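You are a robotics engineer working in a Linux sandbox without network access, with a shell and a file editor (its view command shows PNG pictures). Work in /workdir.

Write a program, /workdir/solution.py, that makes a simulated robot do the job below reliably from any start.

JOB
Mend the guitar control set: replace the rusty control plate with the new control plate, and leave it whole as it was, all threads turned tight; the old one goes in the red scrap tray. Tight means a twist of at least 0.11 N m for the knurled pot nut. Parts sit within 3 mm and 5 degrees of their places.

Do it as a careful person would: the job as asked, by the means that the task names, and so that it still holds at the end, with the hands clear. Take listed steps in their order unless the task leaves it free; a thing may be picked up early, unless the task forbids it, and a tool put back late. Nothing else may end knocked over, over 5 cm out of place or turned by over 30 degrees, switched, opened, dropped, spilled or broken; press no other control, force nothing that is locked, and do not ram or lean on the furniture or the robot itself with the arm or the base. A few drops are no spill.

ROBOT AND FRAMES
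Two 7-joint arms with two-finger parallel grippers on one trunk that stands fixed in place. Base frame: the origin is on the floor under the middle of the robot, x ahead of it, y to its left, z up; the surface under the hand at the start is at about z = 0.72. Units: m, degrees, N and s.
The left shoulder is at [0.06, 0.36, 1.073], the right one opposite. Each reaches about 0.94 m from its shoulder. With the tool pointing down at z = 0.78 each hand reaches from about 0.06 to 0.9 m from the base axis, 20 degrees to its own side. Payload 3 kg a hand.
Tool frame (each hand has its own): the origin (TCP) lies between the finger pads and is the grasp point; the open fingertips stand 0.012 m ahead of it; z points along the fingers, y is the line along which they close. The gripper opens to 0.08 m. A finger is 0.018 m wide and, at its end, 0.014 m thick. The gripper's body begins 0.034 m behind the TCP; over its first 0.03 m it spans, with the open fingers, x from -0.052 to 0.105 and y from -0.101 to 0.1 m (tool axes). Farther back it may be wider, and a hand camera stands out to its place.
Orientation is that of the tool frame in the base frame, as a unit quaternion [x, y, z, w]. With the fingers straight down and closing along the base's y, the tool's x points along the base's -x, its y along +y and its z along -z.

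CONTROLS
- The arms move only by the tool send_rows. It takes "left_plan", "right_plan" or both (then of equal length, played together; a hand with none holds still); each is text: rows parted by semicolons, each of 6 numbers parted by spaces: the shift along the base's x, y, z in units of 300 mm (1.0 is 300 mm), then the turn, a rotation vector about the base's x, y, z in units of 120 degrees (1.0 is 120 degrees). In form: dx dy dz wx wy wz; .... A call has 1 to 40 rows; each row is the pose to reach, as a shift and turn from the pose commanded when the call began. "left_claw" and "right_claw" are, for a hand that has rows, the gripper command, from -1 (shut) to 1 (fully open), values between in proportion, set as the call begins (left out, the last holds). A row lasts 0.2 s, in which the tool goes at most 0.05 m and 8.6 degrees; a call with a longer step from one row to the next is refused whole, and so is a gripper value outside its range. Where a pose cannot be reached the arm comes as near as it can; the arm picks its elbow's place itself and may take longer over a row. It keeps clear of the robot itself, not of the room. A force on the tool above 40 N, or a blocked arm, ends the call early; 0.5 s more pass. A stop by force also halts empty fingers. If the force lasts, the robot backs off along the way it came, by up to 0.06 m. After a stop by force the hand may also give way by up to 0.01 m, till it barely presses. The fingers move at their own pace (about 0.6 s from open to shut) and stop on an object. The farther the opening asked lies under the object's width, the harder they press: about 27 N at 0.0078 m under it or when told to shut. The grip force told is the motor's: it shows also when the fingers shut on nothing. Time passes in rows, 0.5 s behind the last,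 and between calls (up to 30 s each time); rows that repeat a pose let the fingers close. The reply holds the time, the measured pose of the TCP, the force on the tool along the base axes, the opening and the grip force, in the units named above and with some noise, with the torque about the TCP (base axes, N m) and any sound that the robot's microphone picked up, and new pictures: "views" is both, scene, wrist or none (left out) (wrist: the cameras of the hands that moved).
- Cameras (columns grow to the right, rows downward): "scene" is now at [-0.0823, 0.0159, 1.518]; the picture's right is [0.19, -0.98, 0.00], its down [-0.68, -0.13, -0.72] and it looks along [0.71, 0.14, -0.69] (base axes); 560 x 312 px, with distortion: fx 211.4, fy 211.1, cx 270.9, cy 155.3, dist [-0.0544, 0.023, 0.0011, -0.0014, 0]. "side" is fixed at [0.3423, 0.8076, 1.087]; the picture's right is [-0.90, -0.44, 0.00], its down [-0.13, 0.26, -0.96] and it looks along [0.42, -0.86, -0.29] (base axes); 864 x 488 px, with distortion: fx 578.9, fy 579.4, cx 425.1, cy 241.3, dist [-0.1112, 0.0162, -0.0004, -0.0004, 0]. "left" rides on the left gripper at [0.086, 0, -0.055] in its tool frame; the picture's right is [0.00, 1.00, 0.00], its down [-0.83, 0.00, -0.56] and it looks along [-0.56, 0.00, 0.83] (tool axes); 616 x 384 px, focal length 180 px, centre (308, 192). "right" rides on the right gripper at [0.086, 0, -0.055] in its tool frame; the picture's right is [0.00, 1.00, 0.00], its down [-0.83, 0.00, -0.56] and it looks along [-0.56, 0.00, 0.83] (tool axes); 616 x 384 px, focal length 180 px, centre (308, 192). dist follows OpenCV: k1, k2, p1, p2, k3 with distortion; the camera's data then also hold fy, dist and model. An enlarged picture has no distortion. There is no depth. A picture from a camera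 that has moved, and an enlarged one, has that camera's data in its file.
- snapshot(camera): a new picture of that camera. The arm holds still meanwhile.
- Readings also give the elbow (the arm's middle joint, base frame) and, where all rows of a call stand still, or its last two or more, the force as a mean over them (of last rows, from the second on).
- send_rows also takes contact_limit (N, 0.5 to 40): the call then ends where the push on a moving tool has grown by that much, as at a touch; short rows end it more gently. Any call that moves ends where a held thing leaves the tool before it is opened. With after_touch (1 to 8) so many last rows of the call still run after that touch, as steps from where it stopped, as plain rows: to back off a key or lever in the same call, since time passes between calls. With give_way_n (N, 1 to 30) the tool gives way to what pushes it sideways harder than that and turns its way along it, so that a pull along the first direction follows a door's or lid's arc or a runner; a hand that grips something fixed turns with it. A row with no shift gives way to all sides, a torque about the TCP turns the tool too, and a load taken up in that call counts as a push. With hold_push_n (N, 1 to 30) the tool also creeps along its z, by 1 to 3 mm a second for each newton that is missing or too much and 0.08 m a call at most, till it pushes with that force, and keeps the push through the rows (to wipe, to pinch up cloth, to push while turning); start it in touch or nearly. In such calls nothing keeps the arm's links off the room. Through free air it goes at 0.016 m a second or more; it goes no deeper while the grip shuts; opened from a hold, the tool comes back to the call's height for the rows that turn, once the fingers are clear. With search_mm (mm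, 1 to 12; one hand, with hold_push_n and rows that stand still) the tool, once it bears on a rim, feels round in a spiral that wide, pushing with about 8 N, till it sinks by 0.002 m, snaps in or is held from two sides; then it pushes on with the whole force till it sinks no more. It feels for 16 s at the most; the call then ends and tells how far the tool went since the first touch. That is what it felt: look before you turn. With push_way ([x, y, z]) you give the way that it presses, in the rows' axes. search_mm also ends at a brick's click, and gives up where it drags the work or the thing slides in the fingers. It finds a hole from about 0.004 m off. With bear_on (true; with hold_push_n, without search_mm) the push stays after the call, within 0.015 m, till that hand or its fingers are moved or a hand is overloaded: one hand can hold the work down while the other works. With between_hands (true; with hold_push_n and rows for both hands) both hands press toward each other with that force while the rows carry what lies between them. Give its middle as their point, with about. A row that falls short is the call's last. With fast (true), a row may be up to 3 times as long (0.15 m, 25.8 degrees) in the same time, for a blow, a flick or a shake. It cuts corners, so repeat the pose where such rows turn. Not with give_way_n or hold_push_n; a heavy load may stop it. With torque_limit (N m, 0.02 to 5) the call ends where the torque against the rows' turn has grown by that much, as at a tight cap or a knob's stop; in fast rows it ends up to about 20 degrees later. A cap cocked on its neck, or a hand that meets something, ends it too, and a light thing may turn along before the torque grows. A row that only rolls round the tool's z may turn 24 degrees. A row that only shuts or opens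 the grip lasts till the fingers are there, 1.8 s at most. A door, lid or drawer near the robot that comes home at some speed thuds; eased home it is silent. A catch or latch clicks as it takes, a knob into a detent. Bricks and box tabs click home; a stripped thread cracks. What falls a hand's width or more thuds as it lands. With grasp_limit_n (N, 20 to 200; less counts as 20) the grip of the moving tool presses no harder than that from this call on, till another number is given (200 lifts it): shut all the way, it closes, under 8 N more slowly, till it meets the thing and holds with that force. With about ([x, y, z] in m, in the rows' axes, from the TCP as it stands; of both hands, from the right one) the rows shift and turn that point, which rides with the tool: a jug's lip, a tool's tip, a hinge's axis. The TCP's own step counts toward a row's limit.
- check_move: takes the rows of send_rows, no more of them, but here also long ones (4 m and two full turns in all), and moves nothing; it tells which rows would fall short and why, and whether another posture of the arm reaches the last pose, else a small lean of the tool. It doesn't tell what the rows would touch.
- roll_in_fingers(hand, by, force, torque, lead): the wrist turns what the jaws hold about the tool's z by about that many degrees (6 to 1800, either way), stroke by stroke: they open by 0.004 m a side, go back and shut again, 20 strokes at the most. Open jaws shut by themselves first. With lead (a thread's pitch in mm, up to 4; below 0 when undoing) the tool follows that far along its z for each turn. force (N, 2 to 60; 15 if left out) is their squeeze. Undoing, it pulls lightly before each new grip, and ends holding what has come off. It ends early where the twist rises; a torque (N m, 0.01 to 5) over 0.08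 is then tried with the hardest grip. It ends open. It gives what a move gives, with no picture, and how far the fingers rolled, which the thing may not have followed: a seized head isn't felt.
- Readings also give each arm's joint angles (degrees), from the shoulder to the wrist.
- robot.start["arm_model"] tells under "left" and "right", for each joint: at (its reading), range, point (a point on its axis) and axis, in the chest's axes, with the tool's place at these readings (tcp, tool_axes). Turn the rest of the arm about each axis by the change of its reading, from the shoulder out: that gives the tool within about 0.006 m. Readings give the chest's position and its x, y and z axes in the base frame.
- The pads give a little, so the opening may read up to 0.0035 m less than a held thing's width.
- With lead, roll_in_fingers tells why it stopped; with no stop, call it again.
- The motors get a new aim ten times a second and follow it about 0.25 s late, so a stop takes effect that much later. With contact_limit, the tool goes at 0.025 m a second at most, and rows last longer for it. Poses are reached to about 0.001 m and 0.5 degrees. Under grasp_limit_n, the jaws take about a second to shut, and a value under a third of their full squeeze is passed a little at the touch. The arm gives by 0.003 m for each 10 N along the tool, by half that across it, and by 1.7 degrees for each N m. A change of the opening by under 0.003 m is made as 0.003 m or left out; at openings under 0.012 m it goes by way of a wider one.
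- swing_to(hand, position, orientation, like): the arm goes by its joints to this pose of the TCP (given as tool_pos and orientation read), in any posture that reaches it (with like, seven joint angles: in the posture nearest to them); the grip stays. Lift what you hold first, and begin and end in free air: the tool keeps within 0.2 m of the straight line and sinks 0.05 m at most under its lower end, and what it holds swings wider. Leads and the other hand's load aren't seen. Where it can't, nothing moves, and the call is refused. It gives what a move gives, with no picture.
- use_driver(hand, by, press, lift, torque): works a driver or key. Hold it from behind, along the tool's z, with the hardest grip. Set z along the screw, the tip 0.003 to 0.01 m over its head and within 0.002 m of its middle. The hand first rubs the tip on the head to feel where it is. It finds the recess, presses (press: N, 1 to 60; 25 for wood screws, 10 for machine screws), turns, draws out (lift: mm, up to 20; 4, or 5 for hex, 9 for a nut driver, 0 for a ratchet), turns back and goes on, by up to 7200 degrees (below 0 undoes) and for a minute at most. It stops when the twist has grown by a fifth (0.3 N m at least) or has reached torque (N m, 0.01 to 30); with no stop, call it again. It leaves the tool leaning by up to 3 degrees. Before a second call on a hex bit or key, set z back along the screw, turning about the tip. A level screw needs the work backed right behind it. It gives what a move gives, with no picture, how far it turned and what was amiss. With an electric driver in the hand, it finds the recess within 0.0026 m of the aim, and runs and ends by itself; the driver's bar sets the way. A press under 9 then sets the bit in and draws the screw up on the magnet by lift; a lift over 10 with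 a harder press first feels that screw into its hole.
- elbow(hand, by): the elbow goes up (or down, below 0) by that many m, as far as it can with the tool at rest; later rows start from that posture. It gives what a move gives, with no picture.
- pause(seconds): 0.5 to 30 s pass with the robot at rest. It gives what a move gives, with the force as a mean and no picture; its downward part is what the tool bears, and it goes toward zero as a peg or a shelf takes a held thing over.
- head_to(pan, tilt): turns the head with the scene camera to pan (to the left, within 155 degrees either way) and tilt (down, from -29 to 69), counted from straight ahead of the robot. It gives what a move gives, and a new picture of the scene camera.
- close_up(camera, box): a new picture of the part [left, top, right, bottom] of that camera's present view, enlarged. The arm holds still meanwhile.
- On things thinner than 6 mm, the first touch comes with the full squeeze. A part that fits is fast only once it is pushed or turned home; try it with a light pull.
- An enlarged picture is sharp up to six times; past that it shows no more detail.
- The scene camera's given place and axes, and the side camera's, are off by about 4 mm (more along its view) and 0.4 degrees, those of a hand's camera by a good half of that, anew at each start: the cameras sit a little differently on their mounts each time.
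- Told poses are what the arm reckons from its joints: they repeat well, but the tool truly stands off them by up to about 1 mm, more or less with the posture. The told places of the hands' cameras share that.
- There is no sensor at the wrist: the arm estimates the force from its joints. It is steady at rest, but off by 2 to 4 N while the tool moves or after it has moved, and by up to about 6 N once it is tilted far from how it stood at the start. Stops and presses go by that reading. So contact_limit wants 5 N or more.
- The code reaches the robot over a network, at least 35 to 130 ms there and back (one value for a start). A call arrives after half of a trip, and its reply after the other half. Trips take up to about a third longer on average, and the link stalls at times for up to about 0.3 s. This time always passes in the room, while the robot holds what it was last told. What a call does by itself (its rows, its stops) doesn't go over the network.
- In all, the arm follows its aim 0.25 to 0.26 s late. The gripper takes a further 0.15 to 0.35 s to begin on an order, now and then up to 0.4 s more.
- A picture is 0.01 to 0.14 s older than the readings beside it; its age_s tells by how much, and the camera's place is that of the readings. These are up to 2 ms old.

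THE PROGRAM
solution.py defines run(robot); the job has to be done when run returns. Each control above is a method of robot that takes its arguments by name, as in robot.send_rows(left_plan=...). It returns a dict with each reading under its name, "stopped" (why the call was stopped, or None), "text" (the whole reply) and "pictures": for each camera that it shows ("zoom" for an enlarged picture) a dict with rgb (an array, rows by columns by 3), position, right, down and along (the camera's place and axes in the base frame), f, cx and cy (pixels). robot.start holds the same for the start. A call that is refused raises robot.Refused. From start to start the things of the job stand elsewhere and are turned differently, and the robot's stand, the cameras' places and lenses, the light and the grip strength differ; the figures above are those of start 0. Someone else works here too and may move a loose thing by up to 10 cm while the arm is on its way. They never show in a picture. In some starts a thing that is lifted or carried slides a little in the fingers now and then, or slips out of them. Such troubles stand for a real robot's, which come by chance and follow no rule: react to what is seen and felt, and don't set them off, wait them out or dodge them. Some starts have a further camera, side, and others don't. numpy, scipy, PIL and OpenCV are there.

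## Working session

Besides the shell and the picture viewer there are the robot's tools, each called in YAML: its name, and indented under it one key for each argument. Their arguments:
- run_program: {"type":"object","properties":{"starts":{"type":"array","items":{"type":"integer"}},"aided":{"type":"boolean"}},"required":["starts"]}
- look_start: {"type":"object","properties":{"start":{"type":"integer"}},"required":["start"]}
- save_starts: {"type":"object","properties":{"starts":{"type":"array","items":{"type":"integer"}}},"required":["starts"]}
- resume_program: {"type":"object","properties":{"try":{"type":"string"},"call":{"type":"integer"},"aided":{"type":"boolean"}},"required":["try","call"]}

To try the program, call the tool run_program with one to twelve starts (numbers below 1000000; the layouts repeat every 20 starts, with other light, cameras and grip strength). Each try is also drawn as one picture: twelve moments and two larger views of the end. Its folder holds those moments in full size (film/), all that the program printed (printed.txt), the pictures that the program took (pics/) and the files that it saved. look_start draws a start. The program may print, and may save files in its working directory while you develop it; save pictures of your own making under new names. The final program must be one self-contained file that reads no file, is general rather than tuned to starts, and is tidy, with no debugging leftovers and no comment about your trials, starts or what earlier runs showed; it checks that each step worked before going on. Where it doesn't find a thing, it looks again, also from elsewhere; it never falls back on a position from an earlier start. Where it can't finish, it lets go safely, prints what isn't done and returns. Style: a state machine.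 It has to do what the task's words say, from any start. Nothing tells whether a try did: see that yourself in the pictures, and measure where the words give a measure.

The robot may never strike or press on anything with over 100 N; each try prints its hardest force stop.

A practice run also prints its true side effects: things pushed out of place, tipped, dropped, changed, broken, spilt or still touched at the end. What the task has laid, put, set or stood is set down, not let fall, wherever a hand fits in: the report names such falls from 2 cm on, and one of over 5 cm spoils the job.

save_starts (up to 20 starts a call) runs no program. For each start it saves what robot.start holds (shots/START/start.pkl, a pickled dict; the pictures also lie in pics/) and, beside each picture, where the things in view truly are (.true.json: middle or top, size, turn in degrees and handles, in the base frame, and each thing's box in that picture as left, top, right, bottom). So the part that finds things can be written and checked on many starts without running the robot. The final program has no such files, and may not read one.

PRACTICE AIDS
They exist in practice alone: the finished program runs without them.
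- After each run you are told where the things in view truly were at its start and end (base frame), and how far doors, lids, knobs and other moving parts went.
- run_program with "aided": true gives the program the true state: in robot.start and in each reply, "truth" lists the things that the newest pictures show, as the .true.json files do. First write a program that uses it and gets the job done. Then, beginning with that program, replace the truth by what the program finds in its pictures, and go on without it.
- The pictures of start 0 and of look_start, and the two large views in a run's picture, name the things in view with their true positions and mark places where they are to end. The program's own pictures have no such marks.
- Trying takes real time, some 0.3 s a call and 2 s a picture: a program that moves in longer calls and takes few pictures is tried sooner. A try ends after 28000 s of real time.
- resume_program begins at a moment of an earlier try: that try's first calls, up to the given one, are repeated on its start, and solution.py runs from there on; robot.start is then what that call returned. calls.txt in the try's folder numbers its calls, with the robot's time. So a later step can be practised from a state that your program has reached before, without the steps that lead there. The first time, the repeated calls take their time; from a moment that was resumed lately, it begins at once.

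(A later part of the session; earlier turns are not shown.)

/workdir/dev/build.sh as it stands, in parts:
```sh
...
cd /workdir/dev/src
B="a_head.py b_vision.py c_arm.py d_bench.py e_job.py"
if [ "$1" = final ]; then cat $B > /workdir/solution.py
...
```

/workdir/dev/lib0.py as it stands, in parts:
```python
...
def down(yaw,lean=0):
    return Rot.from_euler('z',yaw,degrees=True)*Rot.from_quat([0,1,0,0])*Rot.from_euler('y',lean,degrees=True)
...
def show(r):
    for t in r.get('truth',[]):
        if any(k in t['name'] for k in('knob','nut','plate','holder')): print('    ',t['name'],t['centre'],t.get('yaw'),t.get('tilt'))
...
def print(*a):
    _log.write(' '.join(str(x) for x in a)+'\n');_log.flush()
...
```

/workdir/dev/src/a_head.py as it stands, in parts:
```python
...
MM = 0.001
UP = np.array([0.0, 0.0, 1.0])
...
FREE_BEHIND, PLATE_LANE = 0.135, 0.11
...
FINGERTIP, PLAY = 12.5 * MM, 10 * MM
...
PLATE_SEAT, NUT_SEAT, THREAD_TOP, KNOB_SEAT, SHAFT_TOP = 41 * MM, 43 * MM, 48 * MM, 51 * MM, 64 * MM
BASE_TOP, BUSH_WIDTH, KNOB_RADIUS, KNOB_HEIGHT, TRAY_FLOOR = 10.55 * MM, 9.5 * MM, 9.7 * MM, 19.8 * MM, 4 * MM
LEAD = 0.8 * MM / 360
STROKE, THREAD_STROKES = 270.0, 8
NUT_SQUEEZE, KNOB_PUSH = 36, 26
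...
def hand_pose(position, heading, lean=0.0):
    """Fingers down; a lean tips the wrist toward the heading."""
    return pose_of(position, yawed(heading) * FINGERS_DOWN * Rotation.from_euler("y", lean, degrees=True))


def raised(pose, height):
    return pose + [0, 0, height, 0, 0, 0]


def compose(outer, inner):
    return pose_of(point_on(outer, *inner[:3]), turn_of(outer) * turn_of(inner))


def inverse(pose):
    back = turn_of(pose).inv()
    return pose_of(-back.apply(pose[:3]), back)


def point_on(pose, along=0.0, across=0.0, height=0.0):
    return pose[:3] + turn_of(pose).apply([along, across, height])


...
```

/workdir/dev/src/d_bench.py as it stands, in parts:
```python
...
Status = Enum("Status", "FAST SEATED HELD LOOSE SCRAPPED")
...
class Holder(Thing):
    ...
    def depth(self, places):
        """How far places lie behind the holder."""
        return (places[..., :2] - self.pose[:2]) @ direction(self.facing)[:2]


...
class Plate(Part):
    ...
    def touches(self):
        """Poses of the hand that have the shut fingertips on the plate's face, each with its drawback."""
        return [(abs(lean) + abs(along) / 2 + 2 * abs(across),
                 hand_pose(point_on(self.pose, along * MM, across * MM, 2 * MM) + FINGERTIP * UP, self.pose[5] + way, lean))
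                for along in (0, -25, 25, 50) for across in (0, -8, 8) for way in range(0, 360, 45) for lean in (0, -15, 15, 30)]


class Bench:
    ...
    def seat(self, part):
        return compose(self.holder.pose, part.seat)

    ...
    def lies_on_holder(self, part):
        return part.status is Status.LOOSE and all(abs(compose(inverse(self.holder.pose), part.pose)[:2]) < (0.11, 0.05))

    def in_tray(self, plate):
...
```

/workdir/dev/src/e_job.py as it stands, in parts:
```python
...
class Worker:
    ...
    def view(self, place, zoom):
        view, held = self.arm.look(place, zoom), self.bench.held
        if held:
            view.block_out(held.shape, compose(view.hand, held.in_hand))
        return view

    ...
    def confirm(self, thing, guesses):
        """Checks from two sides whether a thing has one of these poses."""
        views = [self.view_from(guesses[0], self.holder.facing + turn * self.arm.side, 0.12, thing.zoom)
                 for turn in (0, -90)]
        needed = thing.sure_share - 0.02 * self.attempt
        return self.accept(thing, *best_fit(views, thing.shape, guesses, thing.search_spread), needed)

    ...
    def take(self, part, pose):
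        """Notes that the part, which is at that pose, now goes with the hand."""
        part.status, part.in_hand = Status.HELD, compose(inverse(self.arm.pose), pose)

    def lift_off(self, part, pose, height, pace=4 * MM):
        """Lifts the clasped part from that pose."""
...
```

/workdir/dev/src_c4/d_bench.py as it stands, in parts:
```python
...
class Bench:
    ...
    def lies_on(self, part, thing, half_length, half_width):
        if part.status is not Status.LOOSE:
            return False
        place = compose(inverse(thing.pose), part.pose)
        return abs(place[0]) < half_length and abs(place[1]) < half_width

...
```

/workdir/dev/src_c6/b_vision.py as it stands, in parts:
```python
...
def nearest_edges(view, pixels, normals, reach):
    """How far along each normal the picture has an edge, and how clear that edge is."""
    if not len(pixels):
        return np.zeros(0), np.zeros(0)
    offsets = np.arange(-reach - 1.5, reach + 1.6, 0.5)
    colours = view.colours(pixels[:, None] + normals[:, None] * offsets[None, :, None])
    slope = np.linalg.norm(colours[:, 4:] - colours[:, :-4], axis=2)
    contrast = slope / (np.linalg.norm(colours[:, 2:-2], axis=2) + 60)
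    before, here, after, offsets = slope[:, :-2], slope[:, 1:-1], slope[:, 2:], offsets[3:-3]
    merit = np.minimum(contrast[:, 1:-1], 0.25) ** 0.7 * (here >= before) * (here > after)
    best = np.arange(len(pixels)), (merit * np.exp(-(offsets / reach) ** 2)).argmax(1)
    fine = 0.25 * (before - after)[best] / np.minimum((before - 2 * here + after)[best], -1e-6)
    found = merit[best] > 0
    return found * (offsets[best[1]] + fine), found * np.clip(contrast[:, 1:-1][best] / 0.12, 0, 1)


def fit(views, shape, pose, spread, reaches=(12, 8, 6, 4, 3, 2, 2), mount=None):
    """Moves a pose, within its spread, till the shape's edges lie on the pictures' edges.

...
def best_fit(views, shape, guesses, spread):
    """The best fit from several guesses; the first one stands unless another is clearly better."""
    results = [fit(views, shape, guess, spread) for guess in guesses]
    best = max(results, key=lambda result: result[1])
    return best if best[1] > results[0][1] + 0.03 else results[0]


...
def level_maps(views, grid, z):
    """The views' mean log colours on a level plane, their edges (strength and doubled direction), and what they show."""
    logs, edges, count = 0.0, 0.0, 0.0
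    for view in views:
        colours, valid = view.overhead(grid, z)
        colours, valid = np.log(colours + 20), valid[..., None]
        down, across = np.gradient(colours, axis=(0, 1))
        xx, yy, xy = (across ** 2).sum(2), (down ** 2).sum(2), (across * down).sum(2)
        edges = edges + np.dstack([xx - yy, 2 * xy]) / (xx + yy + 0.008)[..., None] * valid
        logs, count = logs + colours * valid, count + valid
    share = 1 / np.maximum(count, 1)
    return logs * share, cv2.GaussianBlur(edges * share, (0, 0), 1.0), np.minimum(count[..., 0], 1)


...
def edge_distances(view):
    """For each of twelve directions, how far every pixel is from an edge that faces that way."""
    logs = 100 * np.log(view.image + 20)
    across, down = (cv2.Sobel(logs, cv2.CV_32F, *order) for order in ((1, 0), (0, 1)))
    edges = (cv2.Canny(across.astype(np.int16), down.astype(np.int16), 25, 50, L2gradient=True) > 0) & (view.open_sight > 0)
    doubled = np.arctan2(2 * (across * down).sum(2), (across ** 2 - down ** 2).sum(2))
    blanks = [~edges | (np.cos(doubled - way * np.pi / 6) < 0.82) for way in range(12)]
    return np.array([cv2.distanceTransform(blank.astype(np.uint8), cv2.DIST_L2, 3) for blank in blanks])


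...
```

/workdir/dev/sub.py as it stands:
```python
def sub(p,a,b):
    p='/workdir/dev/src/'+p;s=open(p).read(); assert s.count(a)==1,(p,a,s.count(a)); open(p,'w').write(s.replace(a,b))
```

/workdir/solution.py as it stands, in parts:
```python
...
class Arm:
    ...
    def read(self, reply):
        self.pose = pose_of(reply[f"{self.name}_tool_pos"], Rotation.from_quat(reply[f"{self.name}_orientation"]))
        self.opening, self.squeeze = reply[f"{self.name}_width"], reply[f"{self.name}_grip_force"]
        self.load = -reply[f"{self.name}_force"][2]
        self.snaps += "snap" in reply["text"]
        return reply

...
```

```bash
cd /workdir/dev; sed -n 1,330p src/e_job.py
```

```text
# ---------------------------------------------------------------- seeing and handling

class Worker:
    """The skills that the states share. One arm works at a time; the other waits aside."""

    def __init__(self, robot):
        self.robot, self.bench = robot, Bench()
        self.holder = self.bench.holder
        self.arms = [Arm(robot, "left"), Arm(robot, "right")]
        self.arm, self.clutter, self.attempt = None, None, 0

    def engage(self, arm):
        if self.arm not in (None, arm):
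            self.arm.withdraw()
        self.arm = arm
        if not arm.calibrated:
            self.calibrate()
        return arm

    def engage_for(self, part):
        seat = self.bench.seat(part)
        return self.engage(min(self.arms, key=lambda arm: apart(arm.shoulder, seat) - 0.02 * (arm is self.arm)))

    def view(self, place, zoom):
        view, held = self.arm.look(place, zoom), self.bench.held
        if held:
            view.block_out(held.shape, compose(view.hand, held.in_hand))
        return view

    def lookout(self, pose):
        """Where the hand looks from instead of that pose: a plate in it hides what is below, so beside it then."""
        if not isinstance(self.bench.held, Plate):
            return pose
        sides = [compose(raised(pose, max(CLEAR_Z - pose[2], 0)), level_pose([0, way, 0])) for way in (0.09, -0.09)]
        return min(sides, key=lambda side: 2 * self.holder.depth(side) + apart(side, self.arm.pose))

    def view_from(self, place, heading, height, zoom, back=0.0):
        arm = self.arm
        heading = arm.neutral(place) + np.clip(wrap(heading - arm.neutral(place)), -145, 145)
        arm.travel(arm.drawn_in(self.lookout(hand_pose(place[:3] + height * UP - back * direction(heading), heading))))
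        return self.view(place, zoom)

    def accept(self, thing, pose, share, needed=None):
        """Takes over a fitted pose if enough of the thing's edges confirm it; tells whether they do."""
        confirmed = share > (needed or thing.least_share) * (1 if self.arm.calibrated else 0.6)
        if confirmed:
            thing.pose, thing.lost = pose, False
        return confirmed

    def measure(self, thing, target=None, poses=None):
        """Measures a thing, near its last pose or these poses, from where the hand is; tells whether it is seen."""
        view = self.view(thing.pose if target is None else target, thing.zoom)
        ahead = np.r_[direction(self.arm.heading(view.hand)), 0, 0, 0]
        guesses = [pose + offset * MM * ahead for pose in poses or [thing.pose] for offset in (0, -2.5, 2.5)]
        return self.accept(thing, *best_fit([view], thing.shape, guesses, thing.spread))

    def sight(self, thing, target=None, poses=None):
        if not self.measure(thing, target, poses):
            thing.lost = True
            raise Setback(f"the {thing.name} is not where it was")

    def confirm(self, thing, guesses):
        """Checks from two sides whether a thing has one of these poses."""
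        views = [self.view_from(guesses[0], self.holder.facing + turn * self.arm.side, 0.12, thing.zoom)
                 for turn in (0, -90)]
        needed = thing.sure_share - 0.02 * self.attempt
        return self.accept(thing, *best_fit(views, thing.shape, guesses, thing.search_spread), needed)

    def calibrate(self):
        """Finds the camera's mount from views all round the holder."""
        arm, holder = self.arm, self.holder
        arm.travel(arm.drawn_in(hand_pose(point_on(holder.pose, height=0.13), holder.facing)))
        self.sight(holder)
        middle = point_on(holder.pose, height=0.035)
        views = [self.view_from(middle, arm.neutral(middle) + turn * arm.side, height, 2)
                 for turn, height in ((140, 0.065), (70, 0.10), (0, 0.075), (-70, 0.10), (-140, 0.065))]

        def adjusted(pose):
            mount = arm.mount.copy()
            for reaches in ((14, 12, 10, 8, 6), (8, 6, 4, 3), (6, 4, 3, 2, 2)):
                pose, share = fit(views, holder.shape, pose, holder.spread, reaches, mount)
            return share, pose, mount

        share, pose, mount = max(map(adjusted, holder.postures(holder.pose)), key=lambda result: result[0])
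        if share < holder.least_share:
            holder.lost = True
            raise Setback(f"the {arm.name} camera's views of the holder disagree")
        arm.mount, arm.calibrated, holder.pose = mount, True, pose
        if self.bench.board is None:
            self.bench.board = level_pose(pose, holder.facing)

    def views_round(self, centre, radius):
        """Wide views of a part of the bench, from one side after another."""
        for turn, back in ((0, 0.04), (-70, 0.02), (60, 0.02)):
            yield self.view_from(centre, self.holder.facing + turn * self.arm.side, 0.10 + radius / 2, 1.3, back)

    def trace(self, plate):
        """Looks for a plate that has fallen, and at the tray that it may have nudged; tells whether it is found."""
        views, tray = list(self.views_round(np.r_[plate.pose[:2], BOARD_Z], 0.15)), self.bench.tray
        if apart(tray.pose, plate.pose) < 0.15:
            self.accept(tray, *fit(views, tray.shape, tray.pose, tray.spread), tray.sure_share)
        ground = Relief(self.bench, plate, plate.pose).heights
        guesses = fallen_plate_poses(views, plate.pose, (20 + 8 * self.attempt) * MM, ground)
        needed = 0.75 - 0.03 * self.attempt
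        return self.accept(plate, *best_fit(views, plate.shape, guesses, plate.search_spread), needed)

    def search(self, thing, around, radius, known):
        """Looks for a thing that stands level, leaving out the known things; tells whether it is found."""
        centre = np.r_[around[:2], BOARD_Z]
        for view in self.views_round(centre, radius):
            for other in known:
                view.block_out(other.shape, self.bench.where(other))
            for pose, merit in candidates([view], thing.look, centre, radius):
                guesses = [guess for z in thing.levels for guess in thing.postures(view.same_sight(pose, z))]
                if merit > max(0.5 - 0.1 * self.attempt, 0.3) and self.holder.depth(pose) < FREE_BEHIND and self.confirm(thing, guesses):
                    return True
        return False

    def hover(self, thing, aim, height):
        """Comes over the pose of the hand that aim() gives, measures the thing, and returns the corrected aim."""
        arm = self.arm
        if np.isinf(arm.effort(aim())):
            raise Setback(f"the {thing.name} is out of the {arm.name} hand's reach")
        arm.travel(arm.drawn_in(self.lookout(raised(aim(), height))))
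        self.sight(thing, raised(aim(), -0.03) if thing is self.holder else None)
        arm.approach(raised(aim(), height))
        if self.bench.held:
            self.check_grip(self.bench.held)
        return aim()

    def over_pot(self, part, height, above=0.035):
        """Comes over the pose that has the hand at that height above the part's seat."""
        return self.hover(self.holder, lambda: hand_pose(self.bench.seat(part)[:3] + height * UP, self.holder.facing),
                          above)

    def scan_bench(self):
        """Maps how far from bare the bench is on the robot's side of the holder."""
        centre = np.r_[self.holder.pose[:2], BOARD_Z] - 0.12 * direction(self.holder.facing)
        grid = level_grid(centre, 0.2, CELL)
        logs, _, shown = level_maps([self.view_from(centre, self.holder.facing, 0.16, 1.15, 0.01)], grid, BOARD_Z)
        slopes = np.sqrt(sum((slope ** 2).sum(2) for slope in np.gradient(logs, axis=(0, 1))))
        self.clutter = grid, cv2.blur(slopes + 1 - shown, (2, 2))

    def hand_for(self, place, heading):
        """The pose of the hand that holds its part at a place, as upright as the hand can lean."""
        part = self.bench.held
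        hand = hand_pose(np.zeros(3), heading, np.clip(part.lean, LEAN_BACK, LEAN_AHEAD))
        return hand + np.r_[place[:3] - compose(hand, part.in_hand)[:3], 0, 0, 0]

    def free_spot(self, part):
        """The pose of the hand that has the held part on a bare patch near its seat, off the plates' way."""
        if self.clutter is None:
            self.scan_bench()
        (grid, clutter), self.clutter = self.clutter, None
        facing, relief = self.holder.facing, Relief(self.bench, part, self.holder.pose)
        footprint = (stencils(rectangle(26, 60, 0), facing, CELL)[1] > 0).astype(np.uint8)
        cost = cv2.dilate(clutter + (relief.heights(grid, padded=True) > relief.floor), footprint)
        cost += np.linalg.norm(grid - self.bench.seat(part)[:2], axis=2) + 0.2 * (self.holder.depth(grid) > -PLATE_LANE)
        cost[self.holder.depth(grid) > 0] = np.inf
        hand, gripper = self.hand_for(TABLE_Z * UP, facing), gripper_points(part.width + PLAY)
        for index in np.argsort(cost, axis=None)[:np.sum(cost < 0.8)]:
            goal = hand + np.r_[grid.reshape(-1, 2)[index], 0, 0, 0, 0]
            if np.isfinite(self.arm.effort(goal)) and not relief.clashes(gripper, goal):
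                return raised(goal, relief.heights(goal) - TABLE_Z)
        raise Setback(f"there is no bare place for the {part.name}")

    def laying(self, plate, pose):
        """The easier of the two poses of the hand that have the held plate lie there."""
        return min((compose(goal, inverse(plate.in_hand)) for goal in plate.postures(pose)), key=self.arm.effort)

    def plan_grip(self, part, heading):
        """The arm and its hand's pose in the part's frame that suit both ends of the part's way, and their clashes."""
        pose, goals = self.bench.where(part), self.bench.goals(part)
        relief, gripper, plans = Relief(self.bench, part, pose), gripper_points(part.width + PLAY), []
        for drawback, hand in part.grips(pose, heading):
            grip, clashes = compose(inverse(pose), hand), relief.clashes(gripper, hand)
            for arm in self.arms:
                delivery = min([arm.effort(compose(goal, grip)) for goal in goals] + [40])
                cost = drawback + arm.effort(hand) + delivery + 0.5 * (arm is not self.arm)
                plans.append((cost + 200 * np.sqrt(clashes), arm, grip, clashes))
        cost, *plan = min(plans, key=lambda plan: plan[0])
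        if np.isinf(cost):
            raise Setback(f"the {part.name} is out of reach")
        return plan

    def free_shift(self, plate):
        """The shortest slide that takes a plate downhill to where it lies flat and the fingers fit round it."""
        downhill = direction(bearing(turn_of(plate.pose).apply(UP)))
        if tilt(plate.pose) > 30:
            return 20 * MM * downhill
        relief, gripper = Relief(self.bench, plate, plate.pose), gripper_points(plate.width + PLAY + 6 * MM)
        face = np.mgrid[-80:80:33j, -16:16:9j, 4:5].reshape(3, -1).T * MM
        flat = level_pose(np.r_[plate.pose[:2], relief.floor - 2.5 * MM], plate.pose[5])
        grips = [hand for drawback, hand in plate.grips(flat, 0) if drawback == 0]

        def hindrance(hand):
            return relief.clashes(gripper, hand) + 100 * all(np.isinf(arm.effort(hand)) for arm in self.arms)

        def cost(shift):
            step = np.r_[shift, 0, 0, 0]
            on_the_way = sum(relief.clashes(face, plate.pose + share * step) for share in np.linspace(0.1, 1, 8))
            at_the_end = relief.clashes(face, flat + step) + min(hindrance(hand + step) for hand in grips)
            uphill = plate.rolled and shift @ downhill < 12 * MM
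            return np.linalg.norm(shift) + 0.1 * (np.sqrt(on_the_way) + np.sqrt(at_the_end) + uphill)

        return min((length * MM * direction(plate.pose[5] + turn) for length in (15, 25, 35, 50, 70, 95, 125)
                    for turn in range(0, 360, 10)), key=cost)

    def plan_drag(self, plate, shift):
        """The arm, and its hand's pose in the plate's frame, that slide the plate by that shift."""
        relief, gripper = Relief(self.bench, plate, plate.pose), gripper_points(0)
        end = np.r_[shift[:2], relief.floor - plate.pose[2], 0, 0, 0]
        plans = []
        for drawback, hand in plate.touches():
            clashes = sum(relief.clashes(gripper, hand + share * end) for share in (0, 0.5, 1))
            plans += [(drawback + arm.effort(hand) + arm.effort(hand + end) + 200 * np.sqrt(clashes), arm, hand)
                      for arm in self.arms]
        cost, arm, hand = min(plans, key=lambda plan: plan[0])
        if np.isinf(cost):
            raise Setback(f"the {plate.name} is out of reach")
        return arm, compose(inverse(plate.pose), hand)

    def check_grip(self, part):
        if not part.fills(self.arm.opening):
            raise Setback(f"the {part.name} is not in the fingers")

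    def clasp(self, part, squeeze=200):
        """Shuts the fingers on a part. If they go on to the bare pot, the part has left its seat."""
        self.arm.rest(0, grasp_limit_n=squeeze)
        if part.fitted and self.arm.gripping and self.arm.opening < BUSH_WIDTH + MM:
            part.status, part.pose, part.lost = Status.LOOSE, self.bench.seat(part), True
        self.check_grip(part)

    def take(self, part, pose):
        """Notes that the part, which is at that pose, now goes with the hand."""
        part.status, part.in_hand = Status.HELD, compose(inverse(self.arm.pose), pose)

    def lift_off(self, part, pose, height, pace=4 * MM):
        """Lifts the clasped part from that pose."""
        status = part.status
        self.take(part, pose)
        if not self.arm.hoist(height, pace) and part.fills(self.arm.opening):
            self.release(part, status)
            raise Setback(f"the {part.name} is held back")
        self.check_grip(part)

    def release(self, part, status):
        part.status, part.pose, part.askew = status, compose(self.arm.pose, part.in_hand), False
        self.arm.rest(self.arm.opening + PLAY)

    def set_down(self, part, goal, levels):
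        """Lowers the held part till it, or a fingertip, touches one of these levels; lets go and looks at it."""
        arm = self.arm
        arm.travel(raised(goal, 0.04))
        arm.settle(raised(goal, arm.pose[2] - goal[2]))
        if not (arm.lift(-26 * MM, 5 * MM, contact_limit=9) or arm.feel(32 * MM)) or not arm.gripping:
            raise Setback(f"the {part.name} met nothing to rest on")
        self.release(part, Status.LOOSE)
        arm.rise_to(arm.pose[2] + 0.04)
        self.sight(part, poses=[level_pose(np.r_[part.pose[:2], z], part.pose[5]) for z in levels])

    def gauge(self, part):
        """Measures how the held part sits in the fingers, in which it may have slid; returns its pose."""
        expected = compose(self.arm.pose, part.in_hand)
        view = self.arm.look(expected, part.zoom)
        slid = [compose(raised(expected, -drop * MM), [0, 0, 0, 0, pitch, 0]) for drop, pitch in part.slides]
        pose, share = best_fit([view], part.shape, slid, part.grip_spread)
        if share < part.least_share:
            raise Setback(f"the {part.name} is not seen in the fingers")
        part.in_hand = compose(inverse(view.hand), pose)
        return pose

    def gap_under(self, part, pose):
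        """How far the part, at that pose, is above its seat at the pots."""
        return max(point_on(pose, along)[2] for along in part.bores) - self.bench.seat(part)[2]

    def grip_knob(self, knob):
        """Shuts the fingers on a knob that is on its shaft."""
        self.arm.rest(knob.width + PLAY)
        self.arm.descend(self.over_pot(knob, knob.handle[2]))
        self.clasp(knob)

    def straddle(self, nut):
        """Lowers the open fingers round a nut on its pot; returns the place at which they just clear the plate."""
        arm = self.arm
        arm.rest(nut.width + PLAY)
        floor = self.over_pot(nut, FINGERTIP)
        arm.descend(raised(floor, 4 * MM))
        if not arm.feel(12 * MM):
            raise Setback("the fingers did not meet the plate")
        place = np.r_[floor[:2], arm.pose[2] + 0.8 * MM]
        arm.lift(1.5 * MM)
        return place

    def stroke(self, nut, place, angle):
        """Swings the open fingers back, shuts them on the nut and turns it, following its thread."""
        arm = self.arm
        heading = arm.neutral(place) - np.sign(angle) * STROKE / 2
        arm.roll(heading - arm.heading(arm.pose))
        arm.settle(hand_pose(place + max(-angle * LEAD, 0) * UP, heading), 0.8 * MM)
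        self.clasp(nut, NUT_SQUEEZE)
        arm.roll(angle, angle * LEAD)


# ---------------------------------------------------------------- the state machine

class Mender(Worker):
    """Each state is the method of its name. It works on the subject, and next_state() then chooses what follows."""
    MOST_ATTEMPTS, MOST_VISITS = 6, 24
    OFF_THE_HOLDER = (State.FIND, State.PICK_UP, State.PARK, State.DRAG_PLATE, State.SCRAP_PLATE, State.CHECK_TRAY)

    def __init__(self, robot):
        super().__init__(robot)
        self.subject, self.trouble = None, None
        self.visits, self.setbacks, self.snaps_before = Counter(), Counter(), 0

    def work(self):
        state = State.SURVEY
        while state is not State.END:
            self.attempt = self.setbacks[state, self.subject]
            self.visits[state, self.subject] += 1
            if self.visits[state, self.subject] > self.MOST_VISITS:
                state, self.trouble = State.GIVE_UP, "the work goes round in circles"
            try:
                state = getattr(self, state.name.lower())(self.subject) or self.next_state()
            except (Setback, self.robot.Refused) as trouble:
                state = self.note_setback(state, trouble)
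```

```bash
cd /workdir/dev; sed -n 331,640p src/e_job.py
```

```text
    def note_setback(self, state, trouble):
        """Counts the setback. After every second one at the holder, the grip and the holder's place are doubted."""
        self.trouble = trouble
        self.setbacks[state, self.subject] += 1
        count = self.setbacks[state, self.subject]
        at_holder = isinstance(self.subject, Part) and state not in self.OFF_THE_HOLDER
        if at_holder and count % 2 == 0:
            self.subject.askew = self.holder.lost = True
        return State.RECOVER if count < self.MOST_ATTEMPTS else State.GIVE_UP

    def next_state(self):
        bench = self.bench
        if not any(arm.calibrated for arm in self.arms):
            return State.SURVEY
        self.subject = next((thing for thing in bench.things if thing.lost), None)
        if self.subject:
            return State.FIND
        stripping = bench.old.status is not Status.SCRAPPED
        in_the_way = [part for part in bench.parts if bench.lies_on_holder(part)]
        to_strip = [part for part in bench.knobs + bench.nuts if part.fitted and stripping]
        self.subject = part = bench.held or next(iter(in_the_way + to_strip + bench.undone()), None)
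        if part is None:
            return State.INSPECT
        if part.status is Status.LOOSE:
            return State.CHECK_TRAY if part is bench.old and bench.in_tray(part) else State.PICK_UP
        if part.fitted:
            return part.take_off if stripping or part.askew else part.fasten
        if part is bench.old:
            return State.SCRAP_PLATE
        if part.askew or abs(part.lean) > part.lean_limit or part is not bench.undone()[0]:
            return State.PARK
        return part.put_on

    def survey(self, _):
        """Finds the holder, first from where the hands are and then from other places."""
        centre, self.arm = np.array([0.62, 0.0, BOARD_Z]), None
        for arm in self.arms if self.attempt else ():
            ahead, turn = ((0.5, 0), (0.42, 25), (0.58, -25))[self.attempt % 3]
            arm.travel(hand_pose([ahead, 0.22 * arm.side, 1.02], -turn * arm.side))
        views = [arm.look(centre, 1) for arm in self.arms]
        self.holder.pose, merit = candidates(views, HOLDER_LOOK, centre, 0.36)[0]
        if merit < 0.5:
            raise Setback("the holder is not to be seen")
        for arm in self.arms:
            arm.withdraw()
        self.engage_for(self.bench.knobs[0])
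        self.bench.tray.lost = self.bench.new.lost = True

    def find(self, thing):
        """Looks for a thing where it would fall, then on the bare bench, then on top of the other things."""
        around, radius = (self.holder.pose, 0.3) if thing.pose is None else (thing.pose, 0.3 if self.attempt else 0.15)
        if isinstance(thing, Plate):
            if thing.pose is not None and self.trace(thing):
                return
        elif thing is self.holder:
            if self.confirm(thing, [compose(around, level_pose([along * MM, 0, 0])) for along in (0, -8, 8)]):
                return
        elif isinstance(thing, Part) and apart(around, self.bench.seat(thing)) < 0.03:
            if self.confirm(thing, [raised(self.bench.seat(thing), height) for height in thing.perches]):
                thing.status = Status.SEATED if apart(thing.pose, self.bench.seat(thing)) < 2 * MM else Status.LOOSE
                return
        others = self.bench.others(thing)
        alike = [other for other in others if type(other) is type(thing)]
        if not (self.search(thing, around, radius, others) or self.search(thing, around, radius, alike)):
            raise Setback(f"the {thing.name} is not to be seen")
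        if thing is self.bench.new and self.bench.rack is None:
            self.bench.rack = thing.pose

    def pull_knob(self, knob):
        self.engage_for(knob)
        self.scan_bench()
        self.grip_knob(knob)
        self.lift_off(knob, self.bench.seat(knob), SHAFT_TOP - KNOB_SEAT + 7 * MM, 2 * MM)

    def undo_nut(self, nut):
        arm = self.engage_for(nut)
        self.scan_bench()
        place = self.straddle(nut)
        for count in range(2 * THREAD_STROKES):
            self.stroke(nut, place, STROKE)
            if count >= THREAD_STROKES - 2 and arm.yields_to_pull():
                break
            arm.rest(nut.width + PLAY)
        else:
            raise Setback(f"the {nut.name} does not come off")
        self.lift_off(nut, raised(self.bench.seat(nut), THREAD_TOP - NUT_SEAT + 2 * MM), SHAFT_TOP - THREAD_TOP + 5 * MM)

    def pick_up(self, part):
        """Takes up a part, unless it is a plate that first has to be slid to a better place."""
        arm, grip, clashes = self.plan_grip(part, self.holder.facing + (0, 0, 45, -45, 90, -90)[self.attempt])
        loose_plate = isinstance(part, Plate) and not part.fitted
        if loose_plate and (clashes >= 1 or part.rolled or part.hemmed_in):
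            return State.DRAG_PLATE
        self.engage(arm).rest(part.width + PLAY)
        hand = self.hover(self.holder if part.fitted else part, lambda: compose(self.bench.where(part), grip), 0.05)
        part.hemmed_in = True
        arm.descend(raised(hand, 7 * MM))
        arm.feel(15 * MM)
        if arm.pose[2] < hand[2] or not loose_plate:
            arm.lift(max(hand[2] - arm.pose[2], 0.8 * MM))
            arm.settle(raised(hand, arm.pose[2] - hand[2]))
        if not part.fitted:
            self.measure(part)
        self.clasp(part)
        part.hemmed_in, part.askew = False, apart(grip, part.handle) > 3 * MM
        self.lift_off(part, self.bench.where(part), 0.035)
        return None

    def drag_plate(self, plate):
        """Presses the shut fingers on a plate that lies aslant or hemmed in, and slides it toward a better place."""
        shift = self.free_shift(plate)
        shift *= min(1, 0.07 / np.linalg.norm(shift))
        arm, touch = self.plan_drag(plate, shift)
        self.engage(arm).rest(0)
        self.hover(plate, lambda: compose(plate.pose, touch), 0.05)
        if not (arm.lift(-35 * MM, 5 * MM, contact_limit=9) or arm.feel(30 * MM)):
            raise Setback(f"the fingers did not meet the {plate.name}")
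        plate.pose, plate.lost, plate.hemmed_in = plate.pose + np.r_[0.7 * shift, 0, 0, 0], True, False
        count = int(np.ceil(np.linalg.norm(shift) / (2 * MM)))
        arm.play(np.outer(np.arange(1, count + 1) / count, np.r_[shift, 0, 0, 0]), hold_push_n=9, push_way=[0, 0, -1])
        arm.rise_to(CLEAR_Z)

    def park(self, part):
        rack = self.bench.rack
        if isinstance(part, Plate):
            self.set_down(part, self.laying(part, rack), [rack[2]])
        else:
            self.set_down(part, self.free_spot(part), (BOARD_Z, TABLE_Z))

    def scrap_plate(self, plate):
        tray = self.bench.tray

        def aim():
            return self.laying(plate, raised(tray.pose, TRAY_FLOOR))

        self.hover(tray, aim, 0.04)
        if not self.attempt:
            self.gauge(plate)
        self.set_down(plate, aim(), [tray.pose[2] + TRAY_FLOOR])

    def check_tray(self, plate):
        self.arm.rise_to(CLEAR_Z)
        self.sight(self.bench.tray)
        if self.bench.in_tray(plate):
            plate.status = Status.SCRAPPED

    def fit_plate(self, plate):
        arm = self.arm

        def aim():
            return compose(self.bench.seat(plate), inverse(plate.in_hand))

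        self.gauge(plate)
        self.hover(self.holder, aim, 0.05)
        self.gauge(plate)
        arm.descend(raised(aim(), 0.03))
        self.gauge(plate)
        arm.descend(raised(aim(), 0.026))
        if arm.feel(14 * MM):
            raise Setback(f"the {plate.name} does not pass the shafts")
        arm.settle(raised(aim(), 0.012))
        arm.feel(20 * MM)
        if self.gap_under(plate, self.gauge(plate)) > 5 * MM:
            arm.rest(hold_push_n=8, search_mm=2)
            arm.feel(12 * MM, 8)
        self.release(plate, Status.LOOSE)
        arm.rise_to(arm.pose[2] + 0.05)
        guesses = [raised(self.bench.seat(plate), height) for height in plate.perches]
        plate.lost = not self.accept(plate, *best_fit([self.view(plate.pose, plate.zoom)], plate.shape, guesses,
                                                      plate.search_spread))
        if plate.lost or self.gap_under(plate, plate.pose) > 2.5 * MM:
            raise Setback(f"the {plate.name} has not gone down over the pots")
        plate.status = Status.FAST

    def start_nut(self, nut):
        arm = self.arm
        top = self.over_pot(nut, THREAD_TOP - NUT_SEAT + nut.handle[2])
        self.gauge(nut)
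        top = hand_pose(top[:3] + (nut.in_hand[2] - nut.handle[2]) * UP, arm.neutral(top) + STROKE / 2)
        arm.move(raised(top, 0.026))
        arm.descend(raised(top, 8 * MM))
        if not arm.feel(15 * MM, 6):
            raise Setback(f"the {nut.name} did not meet its thread")
        arm.lift(-1 * MM)
        arm.roll(-STROKE, -STROKE * LEAD)
        self.check_grip(nut)
        self.release(nut, Status.SEATED)

    def tighten_nut(self, nut):
        """Runs the nut down and turns on till the fingers slip on its knurl, which takes more than the twist asked."""
        arm = self.engage_for(nut)
        place = self.straddle(nut)
        for count in range(2 * THREAD_STROKES):
            run_down = count >= THREAD_STROKES
            self.stroke(nut, place, -STROKE / 3 if run_down else -STROKE)
            if count == 1 and arm.yields_to_pull():
                self.take(nut, raised(self.bench.seat(nut), THREAD_TOP - NUT_SEAT + 2 * MM))
                raise Setback(f"the {nut.name} has not caught its thread")
            tight = run_down and arm.slips_round()
            arm.rest(nut.width + PLAY)
            if tight:
                break
        else:
            raise Setback(f"the {nut.name} does not get tight")
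        self.over_pot(nut, FINGERTIP)
        seat = self.bench.seat(nut)
        view = self.view(seat, nut.zoom)
        view.block_out(shifted(SHAFT, nut.seat[0]), self.holder.pose)
        pose, _ = best_fit([view], nut.shape, [raised(seat, height * MM) for height in (0, 2, 4)], (0, 0, 1 * MM, 0, 0, 0))
        if pose[2] - seat[2] > 1.8 * MM:
            raise Setback(f"the {nut.name} is jammed above the plate")
        nut.status = Status.FAST

    def fit_knob(self, knob):
        arm = self.arm
        self.snaps_before = arm.snaps

        def aim():
            return self.hand_for(self.bench.seat(knob), self.holder.facing)

        self.hover(self.holder, aim, 0.035)
        self.gauge(knob)
        arm.descend(raised(aim(), SHAFT_TOP - KNOB_SEAT + 7 * MM))
        arm.feel(28 * MM, 10)
        if self.gap_under(knob, self.gauge(knob)) > 7 * MM:
            arm.rest(hold_push_n=8, search_mm=1 + self.attempt // 2)
        if abs(arm.pose[2] - aim()[2]) > 7 * MM or apart(arm.pose, aim()) > 5 * MM:
            raise Setback(f"the {knob.name} does not go onto its shaft")
        self.check_grip(knob)
        self.release(knob, Status.SEATED)

    def press_knob(self, knob):
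        """Pushes on the knob's top. If it is not heard to snap home, a light pull tells whether it is fast."""
        arm = self.arm
        arm.rise_to(self.bench.seat(knob)[2] + KNOB_HEIGHT + FINGERTIP + 0.012)
        arm.rest(0)
        top = self.over_pot(knob, KNOB_HEIGHT + FINGERTIP, 0.015)
        arm.descend(raised(top, 6 * MM))
        arm.feel(24 * MM, KNOB_PUSH)
        arm.lift(0.025, 0.01)
        if arm.snaps == self.snaps_before:
            self.grip_knob(knob)
            if arm.yields_to_pull():
                self.take(knob, raised(self.bench.seat(knob), 3 * MM))
                raise Setback(f"the {knob.name} is not fast")
            arm.rest(knob.width + PLAY)
        knob.status = Status.FAST

    def inspect(self, _):
        arm = self.arm
        arm.travel(arm.drawn_in(hand_pose(point_on(self.holder.pose, height=0.11), self.holder.facing)))
        self.sight(self.holder)
        arm.withdraw()
        print("The new plate is on, the nuts are tight, the knobs are fast and the rusty plate is in the tray.")
        return State.END

    def recover(self, _):
        """Notes a part that has left the fingers, lets go of what is not to be carried, and rises clear.

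        Low down, fingers that have lost a part may have shut on something that stands there.
        """
        arm, part = self.arm, self.bench.held
        self.clutter = None
        if arm is None:
            return
        arm.rest()
        low = arm.pose[2] < CLEAR_Z - 10 * MM
        if part and not (arm.gripping and (not low or part.fills(arm.opening) and arm.hoist(CLEAR_Z - arm.pose[2]))):
            self.release(part, Status.LOOSE)
            part.lost = True
        elif not part and arm.gripping:
            arm.rest(arm.opening + PLAY)
        if arm.pose[2] < CLEAR_Z - 2 * MM:
            arm.lift(CLEAR_Z - arm.pose[2], 5 * MM)

    def give_up(self, _):
        """Sets down what is held, takes the hands away and tells what is left to do."""
        failures = (Setback, self.robot.Refused)
        with suppress(*failures):
            self.recover(None)
            if self.bench.held is self.bench.old:
                self.scrap_plate(self.bench.old)
            elif self.bench.held:
                self.park(self.bench.held)
        with suppress(*failures):
            if self.bench.held:
                self.arm.lift(TABLE_Z - self.arm.pose[2], 8 * MM, contact_limit=5)
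                self.release(self.bench.held, Status.LOOSE)
        for arm in self.arms:
            with suppress(*failures):
                arm.withdraw()
        left = self.bench.undone() + [part for part in self.bench.parts if part.fitted and self.bench.old.fitted]
        names = ", ".join(dict.fromkeys(part.name for part in left)) or "the last check"
        print(f"Stopped: {self.trouble}. Not done: {names}.")
        return State.END


def run(robot):
    Mender(robot).work()
```

```bash
cd /workdir/dev; cp -r src src_c7; ./build.sh final; awk 'length>120{print FILENAME": "FNR": "length}' src/[a-e]_*.py; python3 -m pycodestyle --max-line-length=120 /workdir/solution.py 2>&1 | head -20; cat src/z_hooks.py; cat src/x3.py
```

```text
1447 /workdir/solution.py
src/b_vision.py: 153: 121
src/b_vision.py: 211: 124
src/d_bench.py: 149: 124
src/d_bench.py: 150: 129
src/d_bench.py: 190: 121
src/e_job.py: 117: 137
src/e_job.py: 416: 121
src/e_job.py: 539: 123
python3.13: No module named pycodestyle


# ---------------------------------------------------------------- DEV HOOKS
import pickle as _pk, traceback as _tb, time as _time
np.set_printoptions(precision=1, suppress=True, linewidth=200)
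_log = open('log.txt', 'w'); _META = []; _FITS = []; _T = {'t': 0, 'n': 0, 'truth': {}}
def _L(*a):
    _log.write(f"{_T['n']:4d} {_T['t']:6.1f} " + ' '.join(str(x) for x in a) + '\n'); _log.flush()
def _P(p): return str(np.r_[np.array(p[:3]) * 1000, p[3:]])
_read = Arm.read
def _read2(self, r):
    _read(self, r); _T['t'] = r['t']; _T['r'] = r; _T['arm'] = self; return r
Arm.read = _read2
class _Robot:
    def __init__(s, r): s._r = r; s.start = r.start; s.Refused = r.Refused
    def __getattr__(s, k):
        f = getattr(s._r, k)
        def g(**a):
            _T['n'] += 1; r = f(**a)
            if r.get('pictures'):
                _META.append(dict(n=_T['n'], t=_T['t'], truth=r.get('truth'), cam=a.get('camera')))
                cur = {}
                for t in r.get('truth') or []:
                    if 'centre' in t: cur.setdefault(t['name'], []).append((t['centre'], t.get('yaw'), t.get('tilt')))
                for n, v in cur.items():
                    for e in v:
                        if e not in _T['truth'].setdefault(n, []): _L('      TRUE', n, *e)
                    _T['truth'][n] = (_T['truth'][n] + v)[-6:] if len(v) == 1 and 'kn' in n else v
            return r
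        return g
_play = Arm.play
def _play2(self, rows, opening=None, **k):
    s = _play(self, rows, opening, **k); r = _T['r']; h = self.name
    extra = [l[:170] for l in r['text'].split('\n') if not l.startswith(('t:', 'left_', 'right_', 'chest', 'head', 'right j', 'left j', 'stops so far'))]
    tl = np.degrees(np.arccos(np.clip(-turn_of(self.pose).apply([0, 0, 1])[2], -1, 1)))
    _L('   ', h[0], len(rows), _P(np.array(rows[-1])), '' if opening is None else f'o={opening*1000:.0f}', k or '', '->', self.pose[:3] * 1000,
       f'h={self.heading(self.pose):.1f} tl={tl:.1f} w={self.opening*1000:.1f} g={r[h+"_grip_force"]} F={r[h+"_force"]} Mz={r[h+"_moment"][2]}', extra or '')
    return s
Arm.play = _play2
_vinit = View.__init__
def _vinit2(self, picture, hand, opening, mount):
    _vinit(self, picture, hand, opening, mount)
    self.n = _T['n']
    if _META and _META[-1]['n'] == self.n:
        _META[-1].update(hand=hand.copy(), opening=opening, mount=mount.copy(), f=picture['f'], cx=picture['cx'], cy=picture['cy'], told=picture['position'])
View.__init__ = _vinit2
_fit, _best = fit, best_fit
def _note(views, shape, pose, spread, p, q, extra=''):
    name = next((n for n in ('KNOB', 'NUT', 'PLATE', 'TRAY') if globals()[n] is shape), 'HOLDER'); b = _T['job'].bench
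    _L('  fit', name, [v.n for v in views], f'q={q:.2f}', _P(p), 'd', _P(p - pose), extra)
    _FITS.append(dict(name=name, views=[v.n for v in views], start=np.array(pose), pose=p.copy(), q=q, spread=spread, state=_T.get('state'), fitted=[x.fitted for x in b.parts],
                      held=b.held and (b.held.name, b.held.in_hand.copy())))
def fit(views, shape, pose, spread, *a, **k):
    p, q = _fit(views, shape, pose, spread, *a, **k)
    if len(a) > 1: _note(views, shape, pose, spread, p, q, _P(a[1]))
    return p, q
def best_fit(views, shape, guesses, spread):
    p, q = _best(views, shape, guesses, spread); _note(views, shape, guesses[0], spread, p, q); return p, q
_cand = candidates
def candidates(views, look, *a, **k):
    c = _cand(views, look, *a, **k); _L('  cand', [v.n for v in views], [f'{m:.2f} {_P(p[[0,1,2,5]])}' for p, m in c]); return c
def _wrapm(name):
    f = getattr(Mender, name)
    def g(self, *a, **k):
        _T['job'] = self
        if name in _STATES: _T['state'] = name; _snap(self, name); _save()
        _L('==' if name in _STATES else ' -', name, *[getattr(x, 'name', '') for x in a])
        try: return f(self, *a, **k)
        except Exception as e:
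            if name in _STATES: _L('!! SETBACK', name, e); 'was stopped on its way' in str(e) and _T['arm'].opening < .001 or _print('!', _T['n'], name, str(e)[:60])
            raise
    setattr(Mender, name, g)
_SNAP = {}
def _snap(job, name):
    _SNAP[_T['n']] = dict(state=name, things=[{k: (v.name if k == 'status' else v.tolist() if hasattr(v, 'tolist') else v) for k, v in vars(t).items() if k in ('pose', 'lost', 'status', 'in_hand', 'askew')} for t in job.bench.things],
        arms=[(a.mount.tolist(), a.calibrated) for a in job.arms], fix=[None if p is None else p.tolist() for p in (job.bench.board, job.bench.rack)], arm=job.arm and job.arm.name)
def _restore(robot, S):
    job = Mender(robot); _T['job'] = job
    for t, d in zip(job.bench.things, S['things']):
        for k, v in d.items(): setattr(t, k, Status[v] if k == 'status' else np.array(v) if isinstance(v, list) else v)
    for a, (m, c) in zip(job.arms, S['arms']):
        a.mount, a.calibrated = np.array(m), c
        if a.name == S['arm']: job.arm = a
    job.survey = lambda _: None; job.bench.board, job.bench.rack = [np.array(p) for p in S['fix']]
    return job
def _save(): _pk.dump(dict(meta=_META, fits=_FITS, snap=_SNAP), open('meta.pkl', 'wb'))
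_STATES = [s.name.lower() for s in State if s is not State.END]
for _n in _STATES + ['calibrate', 'search', 'free_spot']: _wrapm(_n)
_print = print; _run = run
def run(robot):
    t0 = _time.process_time()
    try: _run(_Robot(robot))
    except Exception:
        _L(_tb.format_exc()); _print(_tb.format_exc()[-300:])
    _save(); _print('calls', _T['n'], 't', _T['t'], 'cpu', round(_time.process_time() - t0))

_D = dict(left=None, count=0, MAX=5)
_DP = dict(Plate=0.7, Knob=0.25, Nut=0.3)
_take = Worker.take
def _take2(self, part, pose):
    _take(self, part, pose)
    if 'rng' not in _D: _D['rng'] = np.random.default_rng(int(abs(self.robot.start['left_tool_pos'][0]) * 1e4) + int(self.robot.start['pictures']['left']['rgb'].sum()) % 1000)
    g = _D['rng']; _D['left'] = None; n = _D.setdefault(part.name, 0)
    if g.random() < _DP[type(part).__name__] and _D['count'] < _D['MAX'] and n < 1: _D['left'] = g.uniform(0.021, 0.42 if isinstance(part, Plate) else 0.25)
Worker.take = _take2
_play3 = Arm.play
def _play4(self, rows, opening=None, **k):
    rows = np.array(rows, float); job = _T.get('job')
    if job and job.bench.held and _D['left'] is not None and opening is None and self.gripping and 'hold_push_n' not in k:
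        run = np.cumsum(np.linalg.norm(np.diff(np.r_[np.zeros((1, 3)), rows[:, :3]], axis=0), axis=1))
        if run[-1] > _D['left']:
            i = int(np.searchsorted(run, _D['left'])); f = (_D['left'] - (run[i - 1] if i else 0)) / (run[i] - (run[i - 1] if i else 0))
            part = rows[:i + 1].copy(); part[i] = rows[i] * f + (rows[i - 1] if i else 0) * (1 - f)
            _D['left'] = None
            if _play3(self, part, None, **k): return True
            _D['count'] += 1; _D[job.bench.held.name] += 1; _L('DROP', job.bench.held.name); _print('DROP', _T['n'], _T['state'], job.bench.held.name)
            _play3(self, [np.zeros(6)], self.opening + .014); _play3(self, [np.zeros(6)], 0)
            return True
        _D['left'] -= run[-1]
    return _play3(self, rows, opening, **k)
Arm.play = _play4
```

```bash
cd /workdir/dev; cat > /tmp/ed.py <<'EOF'
from sub import sub
sub('b_vision.py', '''"""The views' mean log colours on a level plane, their edges (strength and doubled direction), and what they show."""''',
 '''"""The views' mean log colours on a level plane, their edges (as doubled directions), and what they show."""''')
sub('b_vision.py', '''    edges = (cv2.Canny(across.astype(np.int16), down.astype(np.int16), 25, 50, L2gradient=True) > 0) & (view.open_sight > 0)
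''', '''    edges = cv2.Canny(across.astype(np.int16), down.astype(np.int16), 25, 50, L2gradient=True) * view.open_sight > 0
''')
sub('b_vision.py', '''    return found



def edge''', '''    return found


def edge''')
sub('d_bench.py', '''        return [(abs(lean) + abs(along) / 2 + 2 * abs(across),
                 hand_pose(point_on(self.pose, along * MM, across * MM, 2 * MM) + FINGERTIP * UP, self.pose[5] + way, lean))
                for along in (0, -25, 25, 50) for across in (0, -8, 8) for way in range(0, 360, 45) for lean in (0, -15, 15, 30)]
''', '''        spots = [(abs(along) / 2 + 2 * abs(across), point_on(self.pose, along * MM, across * MM, 2 * MM))
                 for along in (0, -25, 25, 50) for across in (0, -8, 8)]
        return [(drawback + abs(lean), hand_pose(spot + FINGERTIP * UP, self.pose[5] + way, lean))
                for drawback, spot in spots for way in range(0, 360, 45) for lean in (0, -15, 15, 30)]
''')
sub('d_bench.py', '''        return part.status is Status.LOOSE and all(abs(compose(inverse(self.holder.pose), part.pose)[:2]) < (0.11, 0.05))
''', '''        if part.status is not Status.LOOSE:
            return False
        return all(abs(compose(inverse(self.holder.pose), part.pose)[:2]) < (0.11, 0.05))
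''')
sub('e_job.py', '''                if merit > max(0.5 - 0.1 * self.attempt, 0.3) and self.holder.depth(pose) < FREE_BEHIND and self.confirm(thing, guesses):
''', '''                likely = merit > max(0.5 - 0.1 * self.attempt, 0.3) and self.holder.depth(pose) < FREE_BEHIND
                if likely and self.confirm(thing, guesses):
''')
sub('e_job.py', '''        self.lift_off(nut, raised(self.bench.seat(nut), THREAD_TOP - NUT_SEAT + 2 * MM), SHAFT_TOP - THREAD_TOP + 5 * MM)
''', '''        self.lift_off(nut, raised(self.bench.seat(nut), NUT_FREE), SHAFT_TOP - THREAD_TOP + 5 * MM)
''')
sub('e_job.py', '''self.take(nut, raised(self.bench.seat(nut), THREAD_TOP - NUT_SEAT + 2 * MM))''', '''self.take(nut, raised(self.bench.seat(nut), NUT_FREE))''')
sub('a_head.py', '''LEAD = 0.8 * MM / 360
''', '''LEAD, NUT_FREE = 0.8 * MM / 360, THREAD_TOP - NUT_SEAT + 2 * MM
''')
sub('e_job.py', '''        pose, _ = best_fit([view], nut.shape, [raised(seat, height * MM) for height in (0, 2, 4)], (0, 0, 1 * MM, 0, 0, 0))
''', '''        guesses = [raised(seat, height * MM) for height in (0, 2, 4)]
        pose, _ = best_fit([view], nut.shape, guesses, (0, 0, 1 * MM, 0, 0, 0))
''')
EOF
PYTHONPATH=. python3 /tmp/ed.py; ./build.sh final; awk 'length>120{print FILENAME": "FNR": "length}' src/[a-e]_*.py; python3 - <<'EOF'
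import re
s=open('/workdir/solution.py').read()
print([s[:m.start()].count('\n') for m in re.finditer(r'\n\n\n\n',s)])
EOF
```

```text
1451 /workdir/solution.py
[]
```

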